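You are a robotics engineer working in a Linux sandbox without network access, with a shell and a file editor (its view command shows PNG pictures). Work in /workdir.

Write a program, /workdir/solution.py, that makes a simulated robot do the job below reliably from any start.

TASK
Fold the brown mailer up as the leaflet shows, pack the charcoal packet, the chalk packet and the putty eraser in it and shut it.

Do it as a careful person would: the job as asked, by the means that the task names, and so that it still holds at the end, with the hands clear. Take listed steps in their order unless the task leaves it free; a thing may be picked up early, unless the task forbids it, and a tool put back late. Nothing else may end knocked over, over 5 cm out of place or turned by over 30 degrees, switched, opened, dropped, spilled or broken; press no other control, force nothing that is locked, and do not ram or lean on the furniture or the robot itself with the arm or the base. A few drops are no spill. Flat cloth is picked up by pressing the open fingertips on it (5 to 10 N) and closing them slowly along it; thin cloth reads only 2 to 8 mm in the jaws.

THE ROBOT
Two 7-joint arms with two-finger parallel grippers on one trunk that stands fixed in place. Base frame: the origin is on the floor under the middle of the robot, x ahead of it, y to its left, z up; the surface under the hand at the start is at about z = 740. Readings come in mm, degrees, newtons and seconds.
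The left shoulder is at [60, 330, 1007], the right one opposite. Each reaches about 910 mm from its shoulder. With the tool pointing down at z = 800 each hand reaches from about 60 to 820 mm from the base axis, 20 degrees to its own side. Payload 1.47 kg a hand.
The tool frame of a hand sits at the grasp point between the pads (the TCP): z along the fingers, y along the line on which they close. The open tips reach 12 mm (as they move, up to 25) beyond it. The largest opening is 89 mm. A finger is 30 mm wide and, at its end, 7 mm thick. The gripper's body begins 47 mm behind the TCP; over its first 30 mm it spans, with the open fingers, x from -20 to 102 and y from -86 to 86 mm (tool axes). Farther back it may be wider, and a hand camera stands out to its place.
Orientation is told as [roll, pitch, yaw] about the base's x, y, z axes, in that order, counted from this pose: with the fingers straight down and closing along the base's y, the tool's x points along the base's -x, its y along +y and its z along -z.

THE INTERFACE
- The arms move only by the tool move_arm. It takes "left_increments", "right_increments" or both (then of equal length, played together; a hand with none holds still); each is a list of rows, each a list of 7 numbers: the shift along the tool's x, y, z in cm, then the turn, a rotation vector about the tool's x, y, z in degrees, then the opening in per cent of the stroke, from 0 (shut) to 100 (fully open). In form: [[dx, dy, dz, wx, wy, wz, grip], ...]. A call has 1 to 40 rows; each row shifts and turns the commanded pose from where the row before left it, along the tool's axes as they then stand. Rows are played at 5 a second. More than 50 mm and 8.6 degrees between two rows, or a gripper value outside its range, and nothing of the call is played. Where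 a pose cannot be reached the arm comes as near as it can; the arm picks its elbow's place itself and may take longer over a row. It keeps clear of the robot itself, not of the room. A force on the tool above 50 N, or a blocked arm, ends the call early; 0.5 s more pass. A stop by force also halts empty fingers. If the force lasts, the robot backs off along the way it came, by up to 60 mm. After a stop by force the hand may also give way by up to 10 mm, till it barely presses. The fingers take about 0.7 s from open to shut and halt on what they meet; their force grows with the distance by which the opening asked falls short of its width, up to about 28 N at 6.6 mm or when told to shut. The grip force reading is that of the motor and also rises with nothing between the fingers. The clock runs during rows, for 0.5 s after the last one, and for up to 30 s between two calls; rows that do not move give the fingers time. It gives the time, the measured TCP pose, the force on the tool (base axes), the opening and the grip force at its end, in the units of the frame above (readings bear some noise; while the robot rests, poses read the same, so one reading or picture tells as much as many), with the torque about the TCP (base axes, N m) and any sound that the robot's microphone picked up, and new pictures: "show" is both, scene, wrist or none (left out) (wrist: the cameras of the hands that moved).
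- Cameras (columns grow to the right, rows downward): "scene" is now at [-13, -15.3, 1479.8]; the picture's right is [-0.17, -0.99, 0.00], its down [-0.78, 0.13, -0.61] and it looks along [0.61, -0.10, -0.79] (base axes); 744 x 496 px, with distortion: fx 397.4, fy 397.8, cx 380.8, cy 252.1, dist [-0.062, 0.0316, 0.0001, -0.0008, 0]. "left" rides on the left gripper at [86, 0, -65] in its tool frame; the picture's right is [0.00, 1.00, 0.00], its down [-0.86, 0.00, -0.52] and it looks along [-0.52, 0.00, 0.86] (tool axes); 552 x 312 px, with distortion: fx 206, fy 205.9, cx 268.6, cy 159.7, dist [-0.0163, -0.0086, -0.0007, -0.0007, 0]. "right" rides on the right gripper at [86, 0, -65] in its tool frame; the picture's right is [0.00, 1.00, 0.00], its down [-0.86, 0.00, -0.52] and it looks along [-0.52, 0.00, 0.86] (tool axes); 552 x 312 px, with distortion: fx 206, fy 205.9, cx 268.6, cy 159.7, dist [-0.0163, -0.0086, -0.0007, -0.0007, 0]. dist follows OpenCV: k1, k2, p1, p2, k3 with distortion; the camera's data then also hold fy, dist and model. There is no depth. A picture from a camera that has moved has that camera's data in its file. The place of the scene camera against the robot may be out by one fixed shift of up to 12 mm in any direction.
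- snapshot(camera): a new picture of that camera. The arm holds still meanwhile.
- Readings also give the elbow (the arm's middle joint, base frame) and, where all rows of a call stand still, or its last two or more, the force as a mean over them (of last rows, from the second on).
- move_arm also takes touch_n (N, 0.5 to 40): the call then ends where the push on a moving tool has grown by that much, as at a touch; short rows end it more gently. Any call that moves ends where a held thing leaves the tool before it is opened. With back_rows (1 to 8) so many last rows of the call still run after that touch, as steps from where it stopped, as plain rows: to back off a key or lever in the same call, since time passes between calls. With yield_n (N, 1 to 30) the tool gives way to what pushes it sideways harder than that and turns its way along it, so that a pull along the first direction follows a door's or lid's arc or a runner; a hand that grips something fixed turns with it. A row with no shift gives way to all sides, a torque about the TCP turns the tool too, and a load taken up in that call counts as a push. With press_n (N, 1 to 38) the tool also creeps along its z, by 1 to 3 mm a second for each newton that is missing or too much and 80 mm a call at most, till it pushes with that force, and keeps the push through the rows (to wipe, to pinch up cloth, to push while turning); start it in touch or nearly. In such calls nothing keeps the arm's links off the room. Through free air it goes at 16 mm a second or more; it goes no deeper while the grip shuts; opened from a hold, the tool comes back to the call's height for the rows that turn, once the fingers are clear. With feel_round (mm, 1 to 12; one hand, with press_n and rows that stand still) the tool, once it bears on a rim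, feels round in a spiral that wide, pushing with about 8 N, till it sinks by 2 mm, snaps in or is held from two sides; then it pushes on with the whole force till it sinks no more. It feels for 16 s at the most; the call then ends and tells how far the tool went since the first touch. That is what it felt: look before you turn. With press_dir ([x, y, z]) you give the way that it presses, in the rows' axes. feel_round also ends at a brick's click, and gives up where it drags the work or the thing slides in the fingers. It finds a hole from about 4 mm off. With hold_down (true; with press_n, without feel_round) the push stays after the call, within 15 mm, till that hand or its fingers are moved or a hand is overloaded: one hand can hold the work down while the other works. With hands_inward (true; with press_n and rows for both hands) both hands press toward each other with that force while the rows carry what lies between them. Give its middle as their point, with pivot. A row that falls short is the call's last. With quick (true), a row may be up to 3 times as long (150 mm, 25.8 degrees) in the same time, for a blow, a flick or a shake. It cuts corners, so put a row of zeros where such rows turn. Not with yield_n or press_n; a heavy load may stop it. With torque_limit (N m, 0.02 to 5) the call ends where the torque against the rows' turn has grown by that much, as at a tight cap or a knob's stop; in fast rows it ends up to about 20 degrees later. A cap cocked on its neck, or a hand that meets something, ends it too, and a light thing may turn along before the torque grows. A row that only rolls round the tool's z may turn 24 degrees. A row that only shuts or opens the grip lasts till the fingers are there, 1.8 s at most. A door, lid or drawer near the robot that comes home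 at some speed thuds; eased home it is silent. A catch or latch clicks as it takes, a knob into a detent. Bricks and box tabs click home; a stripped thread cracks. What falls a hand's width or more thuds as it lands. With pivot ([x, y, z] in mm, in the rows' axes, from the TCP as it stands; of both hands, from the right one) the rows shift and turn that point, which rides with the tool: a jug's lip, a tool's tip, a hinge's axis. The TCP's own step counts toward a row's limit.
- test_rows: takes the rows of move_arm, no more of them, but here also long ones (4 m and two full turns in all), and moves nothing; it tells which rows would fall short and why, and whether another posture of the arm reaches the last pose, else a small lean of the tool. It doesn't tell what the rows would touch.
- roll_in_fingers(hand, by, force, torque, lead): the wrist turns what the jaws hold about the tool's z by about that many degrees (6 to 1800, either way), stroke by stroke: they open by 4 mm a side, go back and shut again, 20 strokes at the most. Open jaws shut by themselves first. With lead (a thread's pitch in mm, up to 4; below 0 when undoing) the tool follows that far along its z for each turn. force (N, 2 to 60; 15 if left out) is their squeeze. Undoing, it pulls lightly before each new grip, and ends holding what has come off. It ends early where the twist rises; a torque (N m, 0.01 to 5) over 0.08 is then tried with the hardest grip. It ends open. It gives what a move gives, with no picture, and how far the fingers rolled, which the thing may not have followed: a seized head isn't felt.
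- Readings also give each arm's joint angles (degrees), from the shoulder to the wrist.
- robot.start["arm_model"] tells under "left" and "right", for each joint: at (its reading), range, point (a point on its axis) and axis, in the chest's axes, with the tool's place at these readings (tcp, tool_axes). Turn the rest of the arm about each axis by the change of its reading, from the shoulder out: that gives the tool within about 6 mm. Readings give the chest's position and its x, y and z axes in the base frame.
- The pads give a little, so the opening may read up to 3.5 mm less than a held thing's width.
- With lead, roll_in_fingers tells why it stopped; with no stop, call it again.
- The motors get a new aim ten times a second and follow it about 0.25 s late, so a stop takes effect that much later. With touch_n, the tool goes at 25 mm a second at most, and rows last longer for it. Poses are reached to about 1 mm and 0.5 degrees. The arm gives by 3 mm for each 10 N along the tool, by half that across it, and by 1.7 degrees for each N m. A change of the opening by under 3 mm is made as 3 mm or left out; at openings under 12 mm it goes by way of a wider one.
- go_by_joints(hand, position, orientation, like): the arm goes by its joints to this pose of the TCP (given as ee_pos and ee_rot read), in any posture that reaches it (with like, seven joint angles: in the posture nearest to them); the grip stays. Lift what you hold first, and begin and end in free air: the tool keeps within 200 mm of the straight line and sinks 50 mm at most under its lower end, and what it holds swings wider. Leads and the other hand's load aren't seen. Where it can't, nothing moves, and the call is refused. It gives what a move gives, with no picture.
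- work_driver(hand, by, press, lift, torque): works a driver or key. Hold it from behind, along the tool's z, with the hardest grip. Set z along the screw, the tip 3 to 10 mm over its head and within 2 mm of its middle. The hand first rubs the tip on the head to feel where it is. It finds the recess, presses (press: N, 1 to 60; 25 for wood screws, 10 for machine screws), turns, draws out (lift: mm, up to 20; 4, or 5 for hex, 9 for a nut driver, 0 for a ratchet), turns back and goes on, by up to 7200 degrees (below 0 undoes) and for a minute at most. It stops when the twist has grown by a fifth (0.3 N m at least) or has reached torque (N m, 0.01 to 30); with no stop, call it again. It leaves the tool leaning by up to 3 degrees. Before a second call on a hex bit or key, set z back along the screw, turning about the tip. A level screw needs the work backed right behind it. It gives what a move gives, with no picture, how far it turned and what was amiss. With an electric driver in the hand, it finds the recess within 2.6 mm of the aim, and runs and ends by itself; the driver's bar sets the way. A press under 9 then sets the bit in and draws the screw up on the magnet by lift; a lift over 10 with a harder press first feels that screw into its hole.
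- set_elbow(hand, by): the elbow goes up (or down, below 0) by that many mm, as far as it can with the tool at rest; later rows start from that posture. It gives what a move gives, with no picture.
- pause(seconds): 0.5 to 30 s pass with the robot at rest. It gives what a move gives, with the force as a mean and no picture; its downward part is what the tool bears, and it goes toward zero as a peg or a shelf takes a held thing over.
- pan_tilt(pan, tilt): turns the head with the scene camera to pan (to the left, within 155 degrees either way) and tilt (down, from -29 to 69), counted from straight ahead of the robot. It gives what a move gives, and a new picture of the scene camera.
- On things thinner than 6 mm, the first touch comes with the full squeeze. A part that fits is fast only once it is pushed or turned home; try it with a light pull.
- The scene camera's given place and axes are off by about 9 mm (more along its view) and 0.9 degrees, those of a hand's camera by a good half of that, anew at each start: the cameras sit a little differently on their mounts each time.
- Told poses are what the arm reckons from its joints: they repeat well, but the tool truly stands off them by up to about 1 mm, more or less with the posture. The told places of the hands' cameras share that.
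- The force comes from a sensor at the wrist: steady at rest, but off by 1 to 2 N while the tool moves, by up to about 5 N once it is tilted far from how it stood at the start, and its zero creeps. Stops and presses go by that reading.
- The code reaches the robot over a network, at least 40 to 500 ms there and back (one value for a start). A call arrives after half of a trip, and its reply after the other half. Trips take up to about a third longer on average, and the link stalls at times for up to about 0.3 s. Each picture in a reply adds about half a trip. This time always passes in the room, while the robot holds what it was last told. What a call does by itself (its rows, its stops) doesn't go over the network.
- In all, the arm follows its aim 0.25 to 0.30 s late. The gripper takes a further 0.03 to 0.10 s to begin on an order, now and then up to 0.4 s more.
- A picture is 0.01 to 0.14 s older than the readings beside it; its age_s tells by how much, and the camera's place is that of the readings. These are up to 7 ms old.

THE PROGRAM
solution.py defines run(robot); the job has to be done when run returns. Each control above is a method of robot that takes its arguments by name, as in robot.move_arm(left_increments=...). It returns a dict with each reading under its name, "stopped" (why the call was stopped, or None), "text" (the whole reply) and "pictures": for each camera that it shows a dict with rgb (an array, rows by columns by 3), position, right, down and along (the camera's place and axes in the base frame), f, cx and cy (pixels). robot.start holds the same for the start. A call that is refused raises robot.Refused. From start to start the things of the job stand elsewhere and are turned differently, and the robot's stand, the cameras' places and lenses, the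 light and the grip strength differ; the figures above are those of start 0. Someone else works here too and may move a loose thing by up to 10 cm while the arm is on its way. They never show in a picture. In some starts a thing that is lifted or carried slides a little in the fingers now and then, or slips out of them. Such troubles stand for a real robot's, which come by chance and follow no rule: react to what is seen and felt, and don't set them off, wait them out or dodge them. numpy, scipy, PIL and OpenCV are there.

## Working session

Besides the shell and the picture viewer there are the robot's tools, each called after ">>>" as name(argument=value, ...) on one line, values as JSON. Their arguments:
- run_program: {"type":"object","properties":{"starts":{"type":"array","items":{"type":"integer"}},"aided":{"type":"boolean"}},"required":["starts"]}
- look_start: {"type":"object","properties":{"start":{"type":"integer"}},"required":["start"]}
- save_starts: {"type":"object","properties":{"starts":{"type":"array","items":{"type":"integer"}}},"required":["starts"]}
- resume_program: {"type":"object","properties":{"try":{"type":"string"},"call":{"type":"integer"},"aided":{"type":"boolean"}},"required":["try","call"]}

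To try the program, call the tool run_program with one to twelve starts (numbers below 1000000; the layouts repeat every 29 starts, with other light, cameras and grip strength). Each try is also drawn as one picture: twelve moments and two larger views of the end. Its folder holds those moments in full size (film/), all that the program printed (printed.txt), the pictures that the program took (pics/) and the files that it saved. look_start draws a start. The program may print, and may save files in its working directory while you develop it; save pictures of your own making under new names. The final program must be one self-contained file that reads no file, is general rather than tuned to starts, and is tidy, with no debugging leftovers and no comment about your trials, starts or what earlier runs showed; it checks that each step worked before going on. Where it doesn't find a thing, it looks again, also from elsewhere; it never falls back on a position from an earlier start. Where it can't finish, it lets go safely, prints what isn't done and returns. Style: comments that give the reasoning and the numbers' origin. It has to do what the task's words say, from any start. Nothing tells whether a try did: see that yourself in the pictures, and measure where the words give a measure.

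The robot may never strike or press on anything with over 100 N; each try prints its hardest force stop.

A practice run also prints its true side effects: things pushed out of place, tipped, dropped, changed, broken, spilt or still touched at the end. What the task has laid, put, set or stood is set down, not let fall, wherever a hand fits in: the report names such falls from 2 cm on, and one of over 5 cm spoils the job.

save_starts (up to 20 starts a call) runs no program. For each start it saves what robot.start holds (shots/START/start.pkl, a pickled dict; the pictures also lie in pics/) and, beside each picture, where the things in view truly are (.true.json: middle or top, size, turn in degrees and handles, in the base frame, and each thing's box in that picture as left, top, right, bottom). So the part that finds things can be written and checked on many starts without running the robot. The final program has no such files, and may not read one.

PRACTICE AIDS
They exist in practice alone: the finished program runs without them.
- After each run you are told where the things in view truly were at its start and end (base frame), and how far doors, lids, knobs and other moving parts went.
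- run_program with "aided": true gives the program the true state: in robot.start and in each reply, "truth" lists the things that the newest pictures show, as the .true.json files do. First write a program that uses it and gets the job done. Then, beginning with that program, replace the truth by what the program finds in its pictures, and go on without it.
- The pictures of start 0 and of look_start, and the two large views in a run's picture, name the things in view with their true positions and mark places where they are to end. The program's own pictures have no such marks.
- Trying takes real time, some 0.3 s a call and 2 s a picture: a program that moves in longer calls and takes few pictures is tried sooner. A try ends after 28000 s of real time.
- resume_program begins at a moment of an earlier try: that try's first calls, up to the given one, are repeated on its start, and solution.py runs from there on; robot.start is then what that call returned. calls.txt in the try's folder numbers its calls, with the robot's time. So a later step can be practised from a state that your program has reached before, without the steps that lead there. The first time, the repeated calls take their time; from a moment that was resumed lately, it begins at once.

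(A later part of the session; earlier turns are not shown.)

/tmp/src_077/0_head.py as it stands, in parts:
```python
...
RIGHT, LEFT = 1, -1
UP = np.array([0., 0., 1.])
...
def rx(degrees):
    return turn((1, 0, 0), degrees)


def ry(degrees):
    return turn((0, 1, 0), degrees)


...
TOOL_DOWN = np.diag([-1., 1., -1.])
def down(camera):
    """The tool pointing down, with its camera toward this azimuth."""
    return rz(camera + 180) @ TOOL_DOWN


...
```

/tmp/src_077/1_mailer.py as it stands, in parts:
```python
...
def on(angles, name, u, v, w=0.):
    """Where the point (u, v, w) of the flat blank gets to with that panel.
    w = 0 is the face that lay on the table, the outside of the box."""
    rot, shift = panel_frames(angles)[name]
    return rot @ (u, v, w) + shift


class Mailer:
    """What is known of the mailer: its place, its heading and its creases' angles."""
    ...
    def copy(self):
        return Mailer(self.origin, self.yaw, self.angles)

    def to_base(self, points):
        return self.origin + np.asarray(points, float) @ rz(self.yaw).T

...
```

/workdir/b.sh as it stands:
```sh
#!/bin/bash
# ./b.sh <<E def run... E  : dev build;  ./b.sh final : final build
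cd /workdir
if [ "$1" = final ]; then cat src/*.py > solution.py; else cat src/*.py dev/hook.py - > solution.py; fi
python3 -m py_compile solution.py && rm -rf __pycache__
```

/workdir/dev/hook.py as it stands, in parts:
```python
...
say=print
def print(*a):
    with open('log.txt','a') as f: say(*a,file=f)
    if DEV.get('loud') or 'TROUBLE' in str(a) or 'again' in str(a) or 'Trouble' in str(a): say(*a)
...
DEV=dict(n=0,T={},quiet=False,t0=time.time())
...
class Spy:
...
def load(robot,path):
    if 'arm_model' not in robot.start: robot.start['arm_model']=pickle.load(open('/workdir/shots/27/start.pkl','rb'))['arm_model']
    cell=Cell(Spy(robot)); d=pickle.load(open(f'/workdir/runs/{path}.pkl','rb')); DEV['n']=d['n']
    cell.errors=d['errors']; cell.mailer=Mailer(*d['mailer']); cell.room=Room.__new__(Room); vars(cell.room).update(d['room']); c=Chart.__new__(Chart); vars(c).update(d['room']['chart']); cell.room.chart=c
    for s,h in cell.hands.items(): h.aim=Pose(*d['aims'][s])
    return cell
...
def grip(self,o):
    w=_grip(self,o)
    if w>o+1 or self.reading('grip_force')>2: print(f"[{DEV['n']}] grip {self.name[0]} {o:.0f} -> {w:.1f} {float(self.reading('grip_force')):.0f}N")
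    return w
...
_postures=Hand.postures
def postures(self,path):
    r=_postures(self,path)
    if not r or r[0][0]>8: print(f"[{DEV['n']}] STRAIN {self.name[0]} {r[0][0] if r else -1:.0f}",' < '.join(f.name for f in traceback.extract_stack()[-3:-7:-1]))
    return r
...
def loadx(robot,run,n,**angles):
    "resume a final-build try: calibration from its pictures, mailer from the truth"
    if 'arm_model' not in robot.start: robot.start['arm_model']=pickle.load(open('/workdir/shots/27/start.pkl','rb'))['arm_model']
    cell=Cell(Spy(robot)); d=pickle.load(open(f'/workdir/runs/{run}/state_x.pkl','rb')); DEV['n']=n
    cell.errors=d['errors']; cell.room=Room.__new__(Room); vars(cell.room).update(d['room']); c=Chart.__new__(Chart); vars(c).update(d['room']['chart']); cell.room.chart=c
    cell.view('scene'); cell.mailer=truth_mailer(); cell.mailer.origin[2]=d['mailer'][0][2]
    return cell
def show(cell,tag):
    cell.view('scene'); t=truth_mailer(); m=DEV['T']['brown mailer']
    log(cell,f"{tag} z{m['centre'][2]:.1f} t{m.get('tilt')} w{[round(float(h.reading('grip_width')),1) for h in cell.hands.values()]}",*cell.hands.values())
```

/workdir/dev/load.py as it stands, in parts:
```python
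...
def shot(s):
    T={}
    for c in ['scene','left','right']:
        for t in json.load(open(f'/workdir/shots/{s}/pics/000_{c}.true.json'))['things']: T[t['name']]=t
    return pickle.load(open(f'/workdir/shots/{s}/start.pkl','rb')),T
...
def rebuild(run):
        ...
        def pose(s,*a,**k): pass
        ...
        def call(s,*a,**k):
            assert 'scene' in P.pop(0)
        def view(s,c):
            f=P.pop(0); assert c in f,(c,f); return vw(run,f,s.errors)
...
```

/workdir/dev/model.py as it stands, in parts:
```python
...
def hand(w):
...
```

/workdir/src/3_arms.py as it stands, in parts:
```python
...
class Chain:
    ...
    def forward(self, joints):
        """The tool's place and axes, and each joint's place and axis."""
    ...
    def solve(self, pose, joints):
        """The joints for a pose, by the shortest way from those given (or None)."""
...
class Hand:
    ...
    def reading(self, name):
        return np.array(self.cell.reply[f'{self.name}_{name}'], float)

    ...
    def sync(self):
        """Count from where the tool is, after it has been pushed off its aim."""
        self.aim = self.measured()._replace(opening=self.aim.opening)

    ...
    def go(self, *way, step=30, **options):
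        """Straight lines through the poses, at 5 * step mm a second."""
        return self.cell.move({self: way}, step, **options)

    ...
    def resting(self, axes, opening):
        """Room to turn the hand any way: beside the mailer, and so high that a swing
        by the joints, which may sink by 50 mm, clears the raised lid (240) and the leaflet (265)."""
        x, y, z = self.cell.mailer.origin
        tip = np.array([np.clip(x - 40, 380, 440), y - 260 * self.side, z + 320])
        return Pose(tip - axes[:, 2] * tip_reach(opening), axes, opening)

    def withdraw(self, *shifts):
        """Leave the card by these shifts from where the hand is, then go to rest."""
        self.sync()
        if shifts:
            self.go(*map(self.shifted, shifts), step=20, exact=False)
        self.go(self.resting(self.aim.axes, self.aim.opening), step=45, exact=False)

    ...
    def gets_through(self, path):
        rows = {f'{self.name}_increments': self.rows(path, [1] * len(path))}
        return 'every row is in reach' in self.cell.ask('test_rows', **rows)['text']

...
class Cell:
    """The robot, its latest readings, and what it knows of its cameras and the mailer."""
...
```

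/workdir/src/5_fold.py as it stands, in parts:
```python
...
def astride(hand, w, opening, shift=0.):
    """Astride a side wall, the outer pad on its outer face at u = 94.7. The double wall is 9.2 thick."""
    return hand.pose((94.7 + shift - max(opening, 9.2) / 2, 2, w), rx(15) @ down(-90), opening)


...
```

>>> resume_program(try="089_start392", call=240, aided=true)

```text
start 392: the program ran to its end; ended at 471 s after 25 calls; force stops 0; side effects: mailer left front ear is still touched; mailer left back ear is still touched; mailer right side is still touched; picture: runs/092_start392/film.png
truly, at the start (base frame, mm): brown mailer middle [439.0, 296.0, 741.0], turned -55.0 degrees; charcoal packet middle [581.0, -252.0, 757.0], turned -157.0 degrees; brown mailer inside top [442.0, 299.0, 743.0], turned -55.0 degrees; chalk packet middle [552.0, -171.0, 757.0], turned -161.0 degrees; putty eraser middle [525.0, -94.0, 757.0], turned -164.0 degrees; goods board middle [553.0, -175.0, 750.0], turned -161.0 degrees; brown mailer front wall middle [368.0, 246.0, 741.0], turned to 0.0 degrees (shut 90.0, open 0.0); brown mailer left front ear middle [303.0, 338.0, 741.0], turned to -0.0 degrees (shut 90.0, open 0.0); brown mailer right front ear middle [434.0, 154.0, 741.0], turned to -0.0 degrees (shut 90.0, open 0.0); brown mailer left outer wall middle [364.0, 402.0, 741.0], turned to -0.0 degrees (shut 90.0, open 0.0); brown mailer back wall middle [511.0, 347.0, 741.0], turned to -0.0 degrees (shut 90.0, open 0.0); brown mailer right outer wall middle [514.0, 190.0, 741.0], turned to -0.0 degrees (shut 90.0, open 0.0); brown mailer left wall top middle [341.0, 435.0, 741.0], turned to 0.0 degrees (shut 90.0, open 0.0); brown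 mailer left back ear middle [444.0, 438.0, 741.0], turned to 0.0 degrees (shut 90.0, open 0.0); brown mailer right wall top middle [537.0, 158.0, 741.0], turned to 0.0 degrees (shut 90.0, open 0.0); brown mailer right back ear middle [575.0, 255.0, 741.0], turned to 0.0 degrees (shut 90.0, open 0.0)
truly, at the end (base frame, mm): brown mailer middle [441.0, 200.0, 742.0], turned -90.0 degrees; charcoal packet middle [581.0, -252.0, 757.0], turned -157.0 degrees; brown mailer inside top [445.0, 200.0, 744.0], turned -90.0 degrees; chalk packet middle [552.0, -171.0, 757.0], turned -161.0 degrees; putty eraser middle [525.0, -94.0, 757.0], turned -164.0 degrees; brown mailer right inner wall middle [440.0, 113.0, 780.0], turned to 97.6 degrees (shut 90.0, open 0.0); brown mailer right outer wall middle [440.0, 106.0, 779.0], turned to 89.7 degrees (shut 90.0, open 0.0); brown mailer left front ear middle [411.0, 290.0, 777.0], turned to 89.6 degrees (shut 90.0, open 0.0); brown mailer right front ear middle [411.0, 110.0, 778.0], turned to 89.5 degrees (shut 90.0, open 0.0); brown mailer right wall top middle [440.0, 110.0, 816.0], turned to 81.8 degrees (shut 90.0, open 0.0); brown mailer left back ear middle [472.0, 290.0, 779.0], turned to 89.7 degrees (shut 90.0, open 0.0); brown mailer left outer wall middle [440.0, 330.0, 742.0], turned to 0.6 degrees (shut 90.0, open 0.0); brown mailer left wall top middle [440.0, 370.0, 743.0], turned to -0.1 degrees (shut 90.0, open 0.0); brown mailer front wall middle [388.0, 200.0, 778.0], turned to 88.3 degrees (shut 90.0, open 0.0); brown mailer back wall middle [495.0, 200.0, 779.0], turned to 84.9 degrees (shut 90.0, open 0.0); brown mailer left lid wing middle [501.0, 309.0, 864.0], turned to 0.5 degrees (shut 90.0, open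 0.0)
truly, parts that move: brown mailer front wall turns from 90 (shut) to 0 (open) degrees: 0 at the start, 0 to 135 on the way, 88.3 at the end; brown mailer left front ear turns from 90 (shut) to 0 (open) degrees: -0 at the start, -1.3 to 138.1 on the way, 89.6 at the end; brown mailer right front ear turns from 90 (shut) to 0 (open) degrees: -0 at the start, -1.3 to 151.1 on the way, 89.5 at the end; brown mailer left outer wall turns from 90 (shut) to 0 (open) degrees: -0 at the start, -0 to 3.2 on the way, 0.6 at the end; brown mailer back wall turns from 90 (shut) to 0 (open) degrees: -0 at the start, -0 to 84.9 on the way, 84.9 at the end; brown mailer right outer wall turns from 90 (shut) to 0 (open) degrees: -0 at the start, -0 to 90.3 on the way, 89.7 at the end; brown mailer left wall top turns from 90 (shut) to 0 (open) degrees: 0 at the start, -0.1 to 0.2 on the way, -0.1 at the end; brown mailer left back ear turns from 90 (shut) to 0 (open) degrees: 0 at the start, -1.1 to 135.1 on the way, 89.7 at the end
[242] start z742.0 t0 w[0.0, 3.2] r[228.2  -0.6  44.1]F[-0.3  0.4 -0.6] l[90.4  2.7  9.1]F[0.8 0.5 4.8] B85 F88 Ro18 Rt8 Ri7 Lbe90 Lfe90 d[0. 0.] 0.0
[ -0.2 -13.5  -0.3] [ 0.   0.4 -0. ] {'name': 'brown mailer', 'centre': [441.0, 200.0, 742.0], 'size': [186.0, 103.0, 3.0], 'yaw': -90.0, 'tilt': 0, 'foot_top_z': [740.0, 744.0]}
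None
None
[245] look n359 s0.30  | B85 F88 Ro18 Rt8 Ri7 Lbe90 Lfe90 d[0.7 0.7] -0.0
{'front': np.float64(87.37952107436914), 'back': np.float64(85.45665995368142), ('front ear', 1): 82, ('back ear', 1): 82, ('front ear', -1): 82, ('back ear', -1): 82, ('outer', 1): np.float64(18.455099493845598), ('top', 1): 9, ('inner', 1): np.float64(5.139500875087541)}
[247] raised z742.0 t0 w[0.0, 3.2] r[ 95.    2.8 102.4]F[-0.3  0.8 -0.1] l[89.6  3.5  9.1]F[-0.4  0.1  4.3] B85 F88 Ro90 Ri4 Rbe90 Rfe90 Lbe90 Lfe90 d[0.5 0.7] 0.1
[249] rolled 4 z742.0 t0 w[45.1, 3.2] r[81.3  5.6 77.9]F[1.6 0.1 1.9] l[90.2  3.6  9. ]F[0.3 1.1 3.2] F88 Ro90 Rt56 Ri11 Rbe90 Rfe90 Lbe90 Lfe90 d[-0.1  1.2] 0.3
[251] rolled 6 z742.0 t0 w[46.7, 3.2] r[74.5  4.6 59.9]F[-1.2  0.1  1.3] l[90.   3.6  9.1]F[0.5 0.8 4.8] F88 Ro90 Rt94 Ri9 Rbe90 Rfe90 Lbe90 Lfe90 d[0.4 1.2] 0.3
[253] rolled 8 z742.0 t0 w[44.0, 3.2] r[74.2  3.  39.8]F[-0.9  0.9  1.5] l[89.9  3.6  9.1]F[0.5 0.8 4. ] B85 F88 Ro90 Ri40 Rbe90 Rfe90 Lbe90 Lfe90 d[0.3 1.3] 0.4
[255] rolled 10 z742.0 t0 w[28.9, 3.2] r[80.9  1.7 25.1]F[-0.7  0.4  2.1] l[89.6  3.3  9. ]F[0.2 0.5 4.1] B85 F88 Ro90 Ri64 Rbe90 Rfe90 Lbe90 Lfe90 d[0.5 0.5] 0.4
[257] squeezed z742.0 t0 w[9.7, 3.2] r[90.3  2.3 24.6]F[ 0.7 -0.1  4.2] l[89.9  3.   9.1]F[-0.   2.3  0.2] B84 F88 Ro90 Ri109 Rbe90 Rfe90 Lbe90 Lfe90 d[0.3 0.5] 0.4
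[259] eased z742.0 t0 w[9.7, 3.2] r[90.4  2.8 23.1]F[1.3 0.1 0.4] l[89.7  3.   9.1]F[0.6 0.6 4.8] B84 F88 Ro90 Ri102 Rbe90 Rfe90 Lbe90 Lfe90 d[0.5 0.1] 0.1
   >260 move heard: click
[261] pressed z742.0 t0 w[9.7, 3.2] r[89.8  3.2 15.4]F[ 3.2 -1.3  8.1] l[89.9  2.4  9.2]F[0.8 1.4 1.4] B85 F88 Ro90 Ri98 Rbe90 Rfe90 Lbe90 Lfe90 d[-0.1 -0.3] -0.0
[263] opened z742.0 t0 w[24.8, 3.2] r[83.7  2.1 22.7]F[1.1 0.3 0.8] l[89.   3.4  9.3]F[-0.7  1.3  4. ] B85 F88 Ro90 Ri98 Rbe89 Rfe90 Lbe90 Lfe90 d[1.1 0.3] -0.2
== x done at call 265 t=471s real=856s
```

```bash
cd /workdir && ./b.sh <<'E'
def run(robot):
    DEV['aided']=True; DEV['loud']=True
    say(robot.start['text'][-200:])
    cell=loadx(robot,'089_start392',247); side=RIGHT; hand,holder=cell.hands[RIGHT],cell.hands[LEFT]
    show(cell,'start'); say(holder.reading('ee_rot'),hand.reading('ee_rot'))
    cell.view('right'); cell.view('left')
    say([(k,v.get('now')) for k,v in DEV['T'].items()])
E
```

```text
(no output)
```

>>> resume_program(try="089_start392", call=247, aided=true)

```text
start 392: the program ran to its end; ended at 465 s after 4 calls; force stops 0; side effects: mailer left front ear is still touched; mailer left back ear is still touched; mailer right side is still touched; mailer right roll is still touched; mailer right inner is still touched; picture: runs/093_start392/film.png
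truly, at the start (base frame, mm): brown mailer middle [439.0, 296.0, 741.0], turned -55.0 degrees; charcoal packet middle [581.0, -252.0, 757.0], turned -157.0 degrees; brown mailer inside top [442.0, 299.0, 743.0], turned -55.0 degrees; chalk packet middle [552.0, -171.0, 757.0], turned -161.0 degrees; putty eraser middle [525.0, -94.0, 757.0], turned -164.0 degrees; goods board middle [553.0, -175.0, 750.0], turned -161.0 degrees; brown mailer front wall middle [368.0, 246.0, 741.0], turned to 0.0 degrees (shut 90.0, open 0.0); brown mailer left front ear middle [303.0, 338.0, 741.0], turned to -0.0 degrees (shut 90.0, open 0.0); brown mailer right front ear middle [434.0, 154.0, 741.0], turned to -0.0 degrees (shut 90.0, open 0.0); brown mailer left outer wall middle [364.0, 402.0, 741.0], turned to -0.0 degrees (shut 90.0, open 0.0); brown mailer back wall middle [511.0, 347.0, 741.0], turned to -0.0 degrees (shut 90.0, open 0.0); brown mailer right outer wall middle [514.0, 190.0, 741.0], turned to -0.0 degrees (shut 90.0, open 0.0); brown mailer left wall top middle [341.0, 435.0, 741.0], turned to 0.0 degrees (shut 90.0, open 0.0); brown mailer left back ear middle [444.0, 438.0, 741.0], turned to 0.0 degrees (shut 90.0, open 0.0); brown mailer right wall top middle [537.0, 158.0, 741.0], turned to 0.0 degrees (shut 90.0, open 0.0); brown mailer right back ear middle [575.0, 255.0, 741.0], turned to 0.0 degrees (shut 90.0, open 0.0)
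truly, at the end (base frame, mm): brown mailer middle [440.0, 201.0, 742.0], turned -90.0 degrees; charcoal packet middle [581.0, -252.0, 757.0], turned -157.0 degrees; brown mailer inside top [444.0, 201.0, 743.0], turned -90.0 degrees; chalk packet middle [552.0, -171.0, 757.0], turned -161.0 degrees; putty eraser middle [525.0, -94.0, 757.0], turned -164.0 degrees; brown mailer right inner wall middle [441.0, 115.0, 780.0], turned to 97.6 degrees (shut 90.0, open 0.0); brown mailer right outer wall middle [441.0, 108.0, 778.0], turned to 90.2 degrees (shut 90.0, open 0.0); brown mailer right front ear middle [411.0, 111.0, 777.0], turned to 89.8 degrees (shut 90.0, open 0.0); brown mailer left front ear middle [410.0, 291.0, 777.0], turned to 90.4 degrees (shut 90.0, open 0.0); brown mailer left back ear middle [471.0, 291.0, 778.0], turned to 90.6 degrees (shut 90.0, open 0.0); brown mailer right wall top middle [441.0, 112.0, 815.0], turned to 81.8 degrees (shut 90.0, open 0.0); brown mailer left outer wall middle [439.0, 331.0, 742.0], turned to 0.5 degrees (shut 90.0, open 0.0); brown mailer left wall top middle [439.0, 371.0, 742.0], turned to -0.1 degrees (shut 90.0, open 0.0); brown mailer front wall middle [388.0, 201.0, 778.0], turned to 88.3 degrees (shut 90.0, open 0.0); brown mailer back wall middle [495.0, 202.0, 778.0], turned to 84.9 degrees (shut 90.0, open 0.0); brown mailer left lid wing middle [501.0, 311.0, 863.0], turned to 0.5 degrees (shut 90.0, open 0.0)
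truly, parts that move: brown mailer front wall turns from 90 (shut) to 0 (open) degrees: 0 at the start, 0 to 88.3 on the way, 88.3 at the end; brown mailer left front ear turns from 90 (shut) to 0 (open) degrees: -0 at the start, -0 to 90.4 on the way, 90.4 at the end; brown mailer right front ear turns from 90 (shut) to 0 (open) degrees: -0 at the start, -0 to 90 on the way, 89.8 at the end; brown mailer left outer wall turns from 90 (shut) to 0 (open) degrees: -0 at the start, -0 to 0.5 on the way, 0.5 at the end; brown mailer back wall turns from 90 (shut) to 0 (open) degrees: -0 at the start, -0 to 84.9 on the way, 84.9 at the end; brown mailer right outer wall turns from 90 (shut) to 0 (open) degrees: -0 at the start, -0 to 90.3 on the way, 90.2 at the end; brown mailer left wall top turns from 90 (shut) to 0 (open) degrees: 0 at the start, -0.1 to 0 on the way, -0.1 at the end; brown mailer left back ear turns from 90 (shut) to 0 (open) degrees: 0 at the start, 0 to 90.6 on the way, 90.6 at the end
 a turn about the tool's z of: [340.0, -80.0]
chest position: [-0.4, 0.0, 1007.0]
chest axes: [[1.0, 0.0, 0.0003], [0.0, 1.0, 0.0001], [-0.0003, -0.0001, 1.0]]
head pan, tilt: [5.0, 57.9]
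heard: click
[249] start z741.0 t0 w[10.5, 3.2] r[89.4  3.4 15.1]F[ 5.1 -1.8 11.2] l[89.6  2.9  8.9]F[1.5 0.9 1. ] B85 F88 Ro90 Rt82 Ri98 Rbe90 Rfe90 Lfe90 d[0. 0.] 0.0
[ -0.1 -13.3  -0.1] [ -0.4 -15.1   0.2]
[('brown mailer', None), ('charcoal packet', None), ('inside', None), ('chalk packet', None), ('putty eraser', None), ('right inner wall', 97.9), ('right outer wall', 90.2), ('right front ear', 89.8), ('left front ear', 90.3), ('right back ear', 89.8), ('right wall top', 81.5), ('left outer wall', 0.5), ('left wall top', -0.1), ('front wall', 88.2), ('back wall', 84.8), ('right lid wing', 0.0)]
```

```bash
cd /workdir
cat > /tmp/side.py <<'E'
def upto_rolled(robot,du=0,dv=0):
    DEV['aided']=True; DEV['loud']=True
    cell=loadx(robot,'089_start392',240); side=RIGHT; hand,holder=cell.hands[RIGHT],cell.hands[LEFT]
    hand.aim=hand.aim._replace(opening=0); holder.aim=holder.aim._replace(opening=0)
    cell.mailer.origin=cell.mailer.to_base((du,dv,0))
    def flap(outer, top, inner, along):
        return on({('outer', 1): outer, ('top', 1): top, ('inner', 1): inner}, ('inner', 1), 173 + along, 2)
    def finger(tip):
        return hand.pose(tip, rx(15) @ ry(45) @ down(-90), 0, (0, 6, 0))
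    def rolled(angle, along, tilt, outside):
        top = min(angle - 10, 90)
        tip = flap(90, top, angle - top, along)
        opening = max(0, (outside - tip[0]) / np.cos(np.radians(tilt)))
        return hand.pose(tip, rx(15) @ ry(tilt) @ down(-90), opening, (0, opening / 2, 0))
    hand.go(*[finger(flap(outer, 4, 4, along)) for outer, along in ((40, 52), (60, 50), (80, 33), (90, 25))], step=10)
    hand.go(*[rolled(*place) for place in (
            (6, 25, 45, 126), (30, 25, 45, 113), (50, 25, 45, 103), (65, 26, 42, 97), (80, 28, 38, 96),
            (100, 33, 28, 96), (120, 40, 18, 96), (135, 46, 10, 96), (150, 50, 3, 96), (160, 54, 0, 96))], step=4)
    return cell,hand,holder
E
cat /tmp/side.py - <<'E' | ./b.sh
def run(robot):
    cell,hand,holder=upto_rolled(robot)
    hand.go(*(astride(hand, 23, opening) for opening in (20, 12, 0, 0)), step=2); show(cell,'squeezed')
    holder.grip(20); show(cell,'ears free')
    eased, pressed = astride(hand, 23, 9.5), astride(hand, 10, 9.5)
    hand.go(*[eased]*4,step=2); show(cell,'eased')
    hand.go(pressed,pressed,step=2); show(cell,'pressed')
    hand.go(astride(hand,6,9.5),astride(hand,6,9.5),step=2); show(cell,'pressed6')
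    hand.go(astride(hand,3,9.5),astride(hand,3,9.5),step=2); show(cell,'pressed3')
    hand.go(eased, astride(hand, 23, 24), step=3); show(cell,'opened')
    hand.go(astride(hand,120,24)); show(cell,'off')
E
```

```text
(no output)
```

>>> resume_program(try="089_start392", call=240, aided=true)

```text
start 392: the program ran to its end; ended at 473 s after 19 calls; force stops 0; side effects: mailer left front ear is still touched; picture: runs/094_start392/film.png
truly, at the start (base frame, mm): brown mailer middle [439.0, 296.0, 741.0], turned -55.0 degrees; charcoal packet middle [581.0, -252.0, 757.0], turned -157.0 degrees; brown mailer inside top [442.0, 299.0, 743.0], turned -55.0 degrees; chalk packet middle [552.0, -171.0, 757.0], turned -161.0 degrees; putty eraser middle [525.0, -94.0, 757.0], turned -164.0 degrees; goods board middle [553.0, -175.0, 750.0], turned -161.0 degrees; brown mailer front wall middle [368.0, 246.0, 741.0], turned to 0.0 degrees (shut 90.0, open 0.0); brown mailer left front ear middle [303.0, 338.0, 741.0], turned to -0.0 degrees (shut 90.0, open 0.0); brown mailer right front ear middle [434.0, 154.0, 741.0], turned to -0.0 degrees (shut 90.0, open 0.0); brown mailer left outer wall middle [364.0, 402.0, 741.0], turned to -0.0 degrees (shut 90.0, open 0.0); brown mailer back wall middle [511.0, 347.0, 741.0], turned to -0.0 degrees (shut 90.0, open 0.0); brown mailer right outer wall middle [514.0, 190.0, 741.0], turned to -0.0 degrees (shut 90.0, open 0.0); brown mailer left wall top middle [341.0, 435.0, 741.0], turned to 0.0 degrees (shut 90.0, open 0.0); brown mailer left back ear middle [444.0, 438.0, 741.0], turned to 0.0 degrees (shut 90.0, open 0.0); brown mailer right wall top middle [537.0, 158.0, 741.0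], turned to 0.0 degrees (shut 90.0, open 0.0); brown mailer right back ear middle [575.0, 255.0, 741.0], turned to 0.0 degrees (shut 90.0, open 0.0)
truly, at the end (base frame, mm): brown mailer middle [440.0, 200.0, 741.0], turned -90.0 degrees; charcoal packet middle [581.0, -252.0, 757.0], turned -157.0 degrees; brown mailer inside top [444.0, 200.0, 743.0], turned -90.0 degrees; chalk packet middle [552.0, -171.0, 757.0], turned -161.0 degrees; putty eraser middle [525.0, -94.0, 757.0], turned -164.0 degrees; brown mailer left front ear middle [411.0, 294.0, 777.0], turned to 80.6 degrees (shut 90.0, open 0.0); brown mailer left back ear middle [471.0, 294.0, 777.0], turned to 79.0 degrees (shut 90.0, open 0.0); brown mailer left outer wall middle [441.0, 330.0, 742.0], turned to 0.4 degrees (shut 90.0, open 0.0); brown mailer right lid wing middle [493.0, 91.0, 863.0], turned to 0.0 degrees (shut 90.0, open 0.0); brown mailer right wall top middle [439.0, 110.0, 815.0], turned to 88.2 degrees (shut 90.0, open 0.0); brown mailer left wall top middle [441.0, 370.0, 742.0], turned to -0.0 degrees (shut 90.0, open 0.0); brown mailer front wall middle [388.0, 201.0, 778.0], turned to 89.1 degrees (shut 90.0, open 0.0); brown mailer lid middle [494.0, 200.0, 864.0], turned to 0.5 degrees (shut 90.0, open 0.0); brown mailer right inner wall middle [439.0, 114.0, 779.0], turned to 91.2 degrees (shut 90.0, open 0.0); brown mailer back wall middle [492.0, 200.0, 778.0], turned to 88.5 degrees (shut 90.0, open 0.0); brown mailer right outer wall middle [439.0, 107.0, 778.0], turned to 89.6 degrees (shut 90.0, open 0.0)
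truly, parts that move: brown mailer front wall turns from 90 (shut) to 0 (open) degrees: 0 at the start, 0 to 89.1 on the way, 89.1 at the end; brown mailer left front ear turns from 90 (shut) to 0 (open) degrees: -0 at the start, -0 to 89.7 on the way, 80.6 at the end; brown mailer right front ear turns from 90 (shut) to 0 (open) degrees: -0 at the start, -0 to 89.6 on the way, 89.4 at the end; brown mailer left outer wall turns from 90 (shut) to 0 (open) degrees: -0 at the start, -0 to 0.5 on the way, 0.4 at the end; brown mailer back wall turns from 90 (shut) to 0 (open) degrees: -0 at the start, -0 to 88.5 on the way, 88.5 at the end; brown mailer right outer wall turns from 90 (shut) to 0 (open) degrees: -0 at the start, -0 to 90.1 on the way, 89.6 at the end; brown mailer left wall top turns from 90 (shut) to 0 (open) degrees: 0 at the start, -0.1 to 0 on the way, -0 at the end; brown mailer left back ear turns from 90 (shut) to 0 (open) degrees: 0 at the start, 0 to 79 on the way, 79 at the end
[245] squeezed z742.0 t0 w[9.7, 3.2] r[89.8  2.2 24.7]F[-0.2  0.3  4.3] l[90.4  2.6  9.1]F[-0.8  1.9  2.2] B84 F88 Ro90 Rt72 Ri108 Rbe90 Rfe90 Lfe90 d[-0.2 -0.2] 0.4
[247] ears free z742.0 t0 w[9.2, 20.0] r[89.7  2.2 24.6]F[-0.8 -0.5  3.2] l[90.5  2.4  8.9]F[-0.1  1.6  1. ] B84 F88 Ro90 Rt72 Ri108 Rbe90 Rfe90 Lfe89 d[-0.6  0.4] 0.0
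[249] eased z741.0 t0 w[9.7, 20.0] r[89.5  2.1 23. ]F[ 0.2  0.3 -0.3] l[90.7  2.4  8.9]F[0.1 0.8 0.7] B84 F87 Ro90 Rt76 Ri104 Rbe90 Rfe90 Lfe88 d[-0.6  0.4] 0.0
   >250 move heard: click
[251] pressed z741.0 t0 w[9.7, 20.0] r[89.2  2.5 14.9]F[ 2.9 -2.1  9. ] l[90.6  2.4  8.8]F[-0.3  1.3  0.2] B88 F88 Ro90 Rt81 Ri99 Rbe90 Rfe90 Lfe88 d[-0.8  0.4] 0.0
[253] pressed6 z741.0 t0 w[10.0, 20.0] r[88.5  2.7 14.3]F[ 3.6 -2.  13.7] l[90.5  2.3  8.8]F[-0.1  1.3 -0.1] B88 F88 Ro90 Rt86 Ri94 Rbe90 Rfe90 Lfe85 d[-1.   0.6] 0.2
[255] pressed3 z741.0 t0 w[10.0, 20.0] r[88.1  2.8 13.9]F[ 5.5 -3.3 18.6] l[90.5  2.4  8.8]F[-0.   1.2 -0.2] B88 F88 Ro90 Rt88 Ri91 Rbe90 Rfe90 Lfe85 d[-1.2  0.6] 0.4
[257] opened z741.0 t0 w[24.3, 20.0] r[82.3  1.2 23.2]F[-0.2  0.2 -0.1] l[90.6  2.5  8.8]F[-0.1  0.8  0. ] B88 F89 Ro90 Rt88 Ri91 Rbe89 Rfe89 Lfe82 d[-0.2 -0.2] -0.4
[259] off z741.0 t0 w[24.3, 20.0] r[ 82.8   1.2 119.7]F[-0.3  0.3 -0.1] l[90.5  2.6  8.7]F[-0.9  0.9 -0.1] B88 F89 Ro90 Rt88 Ri91 Lfe81 d[-0.2 -0.6] -0.6
```

```bash
cd /workdir
for f in runs/08[457]*/log.txt; do awk '/look.*(Ro|Lo)1[0-9]/{split($1,a,/[][]/); n=a[2]} /heard: click/{printf "%d ",substr($1,2)-n}' $f; echo -n "| "; done; echo
python3 - <<'E'
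exec(open('/workdir/dev/load.py').read())
st,_=shot(27)
class R: start=st
cell=Cell(R())
for pos in((449,120,-91),(440,200,-90),(445,60,-90),(400,150,-90)):
  cell.mailer=Mailer((*pos[:2],740),pos[2])
  for side in(LEFT,RIGHT):
    hand=cell.hands[side]
    def flap(outer, top, inner, along):
        return on({('outer', 1): outer, ('top', 1): top, ('inner', 1): inner}, ('inner', 1), 173 + along, 2)
    def finger(tip):
        return hand.pose(tip, rx(15) @ ry(45) @ down(-90), 0, (0, 6, 0))
    def rolled(angle, along, tilt, outside):
        top = min(angle - 10, 90)
        tip = flap(90, top, angle - top, along)
        opening = max(0, (outside - tip[0]) / np.cos(np.radians(tilt)))
        return hand.pose(tip, rx(15) @ ry(tilt) @ down(-90), opening, (0, opening / 2, 0))
    raising=[finger(flap(outer, 4, 4, along)) for outer, along in ((40, 52), (60, 50), (80, 33), (90, 25))]
    rolling=[rolled(*place) for place in (
            (6, 25, 45, 126), (30, 25, 45, 113), (50, 25, 45, 103), (65, 26, 42, 97), (80, 28, 38, 96),
            (100, 33, 28, 96), (120, 40, 18, 96), (135, 46, 10, 96), (150, 50, 3, 96), (160, 54, 0, 96))]
    path=[finger((280, 0, 100)), finger((222, 0, 48)), *raising, *rolling[::3], astride(hand, 12, 10)]
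    path=[hand.resting(path[0].axes,0),*path]
    print(pos,hand.name)
    for c,j in hand.postures(path)[:5]:
        q=np.radians(j); lo=q.copy(); hi=q.copy()
        for p in path[1:]: q=hand.chain.solve(p,q)
        print('  ',round(c,1),j,'->',np.degrees(q))
print(np.degrees(hand.chain.limits).T)
E
```

```text
4 4 | 4 7 | 5 4 | 4 4 | 4 4 | 4 4 | 4 4 | 4 4 | 4 4 | 4 4 | 4 4 | 4 4 | 4 4 | | 4 4 | 8 4 | 5 4 | 4 4 | 4 4 | 4 4 | 
(449, 120, -91) left
   10.0 [  95.    21.4 -142.2  122.4   49.4  105.8  120.4] -> [ 95.5  21.9 -66.1 149.7  57.6  14.3 156.8]
   11.4 [ 30.2 -35.  -54.6 126.8  19.1  80.  150.7] -> [ 89.1  16.6 -60.9 151.5  45.3   9.9 165.8]
   12.4 [  64.6   37.  -124.1  120.3   58.8  121.7  110.1] -> [106.1  40.3 -76.9 147.1  77.6  30.9 144.9]
   13.8 [-110.7   90.9  122.8  125.4  -32.3   87.5 -159.5] -> [ -72.3   75.4   88.2  146.7  -98.3   72.7 -103.7]
   14.8 [-97.3 -25.6  46.5 121.8  52.5 110.4 117.1] -> [-83.8 -22.7 113.2 149.6  59.   14.9 155.8]
(449, 120, -91) right
   4.3 [ -98.8   72.4  125.6  145.4  -31.3   50.4 -138. ] -> [ 23.1  25.2  22.2 122.9 -43.   29.2 -99.3]
   6.7 [ -85.7   89.7  125.   143.   -51.1   64.  -123.1] -> [-22.2  81.1  87.1 118.9 -98.4  85.2 -81.4]
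   7.8 [-108.    61.9  129.9  146.8  -14.5   45.3 -151. ] -> [  55.    23.3   -9.9  125.1  -18.5   22.7 -116.2]
(440, 200, -90) left
   9.7 [ 102.6    8.  -153.8  113.8   40.   103.6  120.3] -> [ 78.8   7.  -64.3 158.7  32.3   4.4 163.6]
   11.9 [  44.9   29.2 -111.3  111.    53.4  121.3  105.8] -> [100.7  38.3 -81.6 152.2  82.   31.5 130. ]
   12.4 [-75.9  -7.9  24.8 113.8  39.9 103.5 120.4] -> [-103.7   -5.9  116.9  159.3   25.7    3.8  168.5]
(440, 200, -90) right
   4.7 [ -89.7   62.   125.7  145.3  -31.3   39.4 -131.1] -> [  51.1   31.     0.9  111.   -24.3   30.9 -108. ]
   5.2 [ -84.8   68.   123.7  144.3  -40.7   43.6 -124.3] -> [ 18.1  38.5  38.3 108.  -54.4  43.  -90. ]
   6.1 [ -95.3   56.   129.2  146.2  -19.8   36.2 -139.5] -> [  66.    31.8  -14.6  111.8   -9.3   28.7 -118.1]
   8.8 [ -69.3   89.9  124.   141.4  -63.6   63.4 -108.9] -> [  -7.3   87.7   90.   105.9 -102.6   91.6  -81.5]
(445, 60, -90) left
   10.3 [-110.7   89.3  123.8  134.   -31.7   78.9 -153.8] -> [-59.   67.   86.1 142.7 -94.4  67.9 -93.5]
   13.6 [ 30.1 -41.7 -46.3 135.3  18.8  72.3 159.4] -> [104.4  29.3 -67.4 145.6  59.2  19.6 166.8]
   13.7 [ 21.2 -36.2 -40.6 134.7  25.2  75.1 153.4] -> [108.1  35.5 -71.1 144.5  66.9  24.9 161.9]
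   13.8 [ 111.7   28.9 -151.7  130.4   53.   102.   126.5] -> [103.   27.5 -66.  146.   56.3  18.  168.8]
   20.9 [-150.3   41.5  133.9  135.3   19.1   72.4  159.1] -> [-73.5 -32.4 110.6 145.   63.4  22.3 164. ]
(445, 60, -90) right
   4.1 [-104.2   80.2  125.3  143.6  -31.1   60.8 -143.9] -> [-22.2  37.5  63.7 129.4 -72.5  43.3 -87.2]
   6.0 [-110.8   71.8  126.8  144.6  -20.4   56.4 -152.7] -> [  26.8   17.8   11.6  133.6  -37.4   20.9 -108.3]
(400, 150, -90) left
   10.7 [ 108.2   18.4 -158.5  123.2   43.   104.5  120.1] -> [117.   25.7 -84.4 158.8  72.4  17.7 146.3]
   12.6 [ 121.5   17.3 -169.6  123.7   40.9  101.9  122.6] -> [120.1  10.3 -92.  163.4  39.7   4.8 169.9]
   14.8 [-61.3 -17.4  12.7 123.5  41.3 102.4 122.1] -> [-61.6 -11.9  91.  162.6  46.5   6.  164.8]
   16.9 [  93.7   20.8 -146.8  122.7   45.6  108.1  117. ] -> [119.8  53.7 -86.8 157.3  88.5  43.5 140. ]
(400, 150, -90) right
   3.2 [ -89.8   81.6  126.8  147.9  -44.1   55.  -123.9] -> [-14.4  63.4  78.2 120.3 -87.1  70.6 -74.9]
   6.0 [ -98.2   71.6  129.   149.4  -30.7   47.5 -134.1] -> [  51.    21.9    0.3  126.   -28.4   25.3 -103.7]
   9.2 [-106.8   63.1  133.7  150.5  -15.4   43.1 -145.8] -> [  67.7   22.6  -16.   126.9  -15.2   23.  -113. ]
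[[-175. -116. -175.   -3. -175.  -95. -175.]
 [ 175.  118.  175.  181.  175.  178.  175.]]
```

```bash
cd /workdir && cat > /tmp/air.py <<'E'
def strokes(hand):
    def flap(outer, top, inner, along):
        return on({('outer', 1): outer, ('top', 1): top, ('inner', 1): inner}, ('inner', 1), 173 + along, 2)
    def finger(tip):
        return hand.pose(tip, rx(15) @ ry(45) @ down(-90), 0, (0, 6, 0))
    def rolled(angle, along, tilt, outside):
        top = min(angle - 10, 90)
        tip = flap(90, top, angle - top, along)
        opening = max(0, (outside - tip[0]) / np.cos(np.radians(tilt)))
        return hand.pose(tip, rx(15) @ ry(tilt) @ down(-90), opening, (0, opening / 2, 0))
    raising=[finger(flap(outer, 4, 4, along)) for outer, along in ((40, 52), (60, 50), (80, 33), (90, 25))]
    rolling=[rolled(*place) for place in (
            (6, 25, 45, 126), (30, 25, 45, 113), (50, 25, 45, 103), (65, 26, 42, 97), (80, 28, 38, 96),
            (100, 33, 28, 96), (120, 40, 18, 96), (135, 46, 10, 96), (150, 50, 3, 96), (160, 54, 0, 96))]
    return [finger((280, 0, 100)), finger((275, 0, 48)), finger((222, 0, 48))],raising,rolling
def swivel(hand):
    _,_,points,_=hand.chain.forward(np.radians(hand.reading('joint angles')))
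    line=points[4]-points[0]; line/=np.linalg.norm(line); elbow,up=points[3]-points[0],UP-line*line[2]
    return np.degrees(np.arctan2(elbow@np.cross(line,up)*hand.side,elbow@up))
E
cat /tmp/air.py - <<'E' | ./b.sh
def run(robot):
    if 'arm_model' not in robot.start: robot.start['arm_model']=pickle.load(open('/workdir/shots/27/start.pkl','rb'))['arm_model']
    cell=Cell(Spy(robot)); hand=cell.hands[LEFT]
    for pos in((449,120,-91),(440,200,-90),(445,60,-90)):
        cell.mailer=Mailer((*pos[:2],745),pos[2]); say(pos)
        under,raising,rolling=strokes(hand)
        path=[under[0],under[2],*raising,*rolling[::3],astride(hand,12,10)]
        rest=hand.resting(path[0].axes,0)
        for c,j in _postures(hand,[rest,*path])[:5]:
            if hand.aim.opening>1: hand.grip(0)
            try: cell.call('go_by_joints',hand='left',position=rest.position.tolist(),orientation=Rotation.from_matrix(rest.axes@TOOL_DOWN).as_euler('xyz',degrees=True).tolist(),like=j.tolist())
            except Trouble: say('  refused',j); continue
            hand.sync(); o=f"  {c:.0f} {hand.reading('joint angles').round()} s{swivel(hand):.0f} test {hand.gets_through(path)}"
            try:
                hand.go(*under,step=15); o+=f" | s{swivel(hand):.0f} {hand.gets_through([*raising,*rolling,path[-1]])}"
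                hand.go(*raising,step=10); o+=f" s{swivel(hand):.0f}"; hand.go(*rolling,step=4); hand.go(path[-1],step=4)
            except Trouble as e: o+=' SHORT'
            say(o,f"s{swivel(hand):.0f}",hand.reading('joint angles').round())
            hand.withdraw((0,0,100))
E
```

```text
(no output)
```

>>> resume_program(try="089_start86", call=3)

```text
start 86: the program ran to its end; ended at 383 s after 128 calls; force stops 0; side effects: none; picture: runs/095_start86/film.png
truly, at the start (base frame, mm): brown mailer middle [435.0, 245.0, 741.0], turned -113.0 degrees; charcoal packet middle [540.0, -259.0, 757.0], turned 116.0 degrees; brown mailer inside top [439.0, 243.0, 743.0], turned -113.0 degrees; chalk packet middle [619.0, -226.0, 757.0], turned 113.0 degrees; putty eraser middle [695.0, -194.0, 757.0], turned 109.0 degrees; brown mailer right outer wall middle [385.0, 125.0, 741.0], turned to -0.0 degrees (shut 90.0, open 0.0); brown mailer right back ear middle [471.0, 107.0, 741.0], turned to 0.0 degrees (shut 90.0, open 0.0); brown mailer back wall middle [516.0, 211.0, 741.0], turned to -0.0 degrees (shut 90.0, open 0.0); brown mailer right wall top middle [369.0, 88.0, 741.0], turned to 0.0 degrees (shut 90.0, open 0.0); brown mailer right front ear middle [312.0, 174.0, 741.0], turned to -0.0 degrees (shut 90.0, open 0.0); brown mailer front wall middle [354.0, 279.0, 741.0], turned to -0.0 degrees (shut 90.0, open 0.0); brown mailer right inner wall middle [354.0, 52.0, 741.0], turned to 0.0 degrees (shut 90.0, open 0.0); brown mailer right lid wing middle [553.0, 77.0, 741.0], turned to 0.0 degrees (shut 90.0, open 0.0); brown mailer lid middle [596.0, 177.0, 741.0], turned to -0.0 degrees (shut 90.0, open 0.0); goods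 board middle [615.0, -228.0, 750.0], turned 113.0 degrees; brown mailer left back ear middle [558.0, 315.0, 741.0], turned to 0.0 degrees (shut 90.0, open 0.0)
truly, at the end (base frame, mm): brown mailer middle [435.0, 245.0, 741.0], turned -113.0 degrees; charcoal packet middle [540.0, -259.0, 757.0], turned 116.0 degrees; brown mailer inside top [439.0, 243.0, 743.0], turned -113.0 degrees; chalk packet middle [619.0, -226.0, 757.0], turned 113.0 degrees; putty eraser middle [695.0, -194.0, 757.0], turned 109.0 degrees; brown mailer front wall middle [354.0, 279.0, 741.0], turned to -0.0 degrees (shut 90.0, open 0.0); brown mailer left front ear middle [399.0, 382.0, 741.0], turned to -0.0 degrees (shut 90.0, open 0.0); brown mailer left outer wall middle [485.0, 365.0, 741.0], turned to -0.0 degrees (shut 90.0, open 0.0); brown mailer left wall top middle [501.0, 401.0, 741.0], turned to 0.0 degrees (shut 90.0, open 0.0); brown mailer left back ear middle [558.0, 315.0, 741.0], turned to 0.0 degrees (shut 90.0, open 0.0); brown mailer back wall middle [516.0, 211.0, 741.0], turned to -0.0 degrees (shut 90.0, open 0.0); brown mailer left inner wall middle [516.0, 437.0, 741.0], turned to 0.0 degrees (shut 90.0, open 0.0); brown mailer right front ear middle [312.0, 174.0, 741.0], turned to -0.0 degrees (shut 90.0, open 0.0); goods board middle [615.0, -228.0, 750.0], turned 113.0 degrees; brown mailer right outer wall middle [385.0, 125.0, 741.0], turned to -0.0 degrees (shut 90.0, open 0.0); brown mailer right back ear middle [471.0, 107.0, 741.0], turned to 0.0 degrees (shut 90.0, open 0.0)
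truly, parts that move: brown mailer right outer wall turns from 90 (shut) to 0 (open) degrees: -0 at the start, -0 to -0 on the way, -0 at the end; brown mailer right back ear turns from 90 (shut) to 0 (open) degrees: 0 at the start, 0 to 0 on the way, 0 at the end; brown mailer back wall turns from 90 (shut) to 0 (open) degrees: -0 at the start, -0 to -0 on the way, -0 at the end; brown mailer right wall top turns from 90 (shut) to 0 (open) degrees: 0 at the start, 0 to 0 on the way, 0 at the end; brown mailer right front ear turns from 90 (shut) to 0 (open) degrees: -0 at the start, -0 to -0 on the way, -0 at the end; brown mailer front wall turns from 90 (shut) to 0 (open) degrees: -0 at the start, -0 to -0 on the way, -0 at the end; brown mailer right inner wall turns from 90 (shut) to 0 (open) degrees: 0 at the start, 0 to 0 on the way, 0 at the end; brown mailer right lid wing turns from 90 (shut) to 0 (open) degrees: 0 at the start, 0 to 0 on the way, 0 at the end
(449, 120, -91)
  12 [  98.   20. -144.  122.   49.  106.  121.] s-15 test True | s14 True s-5 s-17 [ 94.  18. -66. 151.  48.  12. 164.]
  13 [  88.   23. -138.  121.   51.  109.  119.] s-21 test True | s20 True s-11 s-36 [106.  37. -77. 148.  74.  28. 147.]
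  13 [ -28.   12.  -13.  102. -137.  -92.  -56.] s-3 test True | s-3 True s1 s-13 [  49.   23.  -36.  124. -157.  -24.   -4.]
  14 [  63.   38. -124.  120.   59.  123.  110.] s-43 test True | s-40 True s-40 s-66 [112.  67. -85. 146.  90.  56. 142.]
  19 [-102.  -28.   50.  121.   54.  114.  116.] s-28 test True | s26 True s18 s-16 [-86. -17. 114. 151.  46.  12. 166.]
(440, 200, -90)
  8 [  95.    9. -147.  113.   41.  105.  120.] s-6 test True | s14 True s-2 s-13 [ 93.  14. -75. 156.  53.  10. 148.]
  11 [ 22. -19. -62. 115.  26.  93. 135.] s21 test True | s-25 True s3 s-19 [-83. -20. 102. 155.  63.  15. 142.]
  11 [-73.  -8.  22. 113.  40. 104. 121.] s-4 test True | s8 True s-1 s-6 [-91.  -7. 105. 159.  30.   5. 166.]
(445, 60, -90)
  10 [-114.   83.  123.  134.  -26.   76. -159.] s93 test True | s91 True s86 s56 [-58.  56.  85. 142. -89.  59. -94.]
  14 [ 28. -41. -45. 135.  20.  73. 159.] s38 test False | s29 False s25 SHORT s2 [ 175.   -3. -146.  152.   32.    7.  176.]
  14 [ 19. -35. -39. 134.  26.  76. 153.] s30 test True | s-11 True s4 s-28 [107.  30. -70. 146.  60.  21. 167.]
  14 [ 108.   30. -149.  130.   54.  104.  126.] s-21 test False | s10 False s-9 SHORT s1 [ 176.   -2. -147.  152.   33.    8.  175.]
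  20 [-148.   43.  133.  135.   17.   72.  161.] s42 test True | s33 True s31 s-28 [106.  30. -69. 146.  59.  21. 167.]
```

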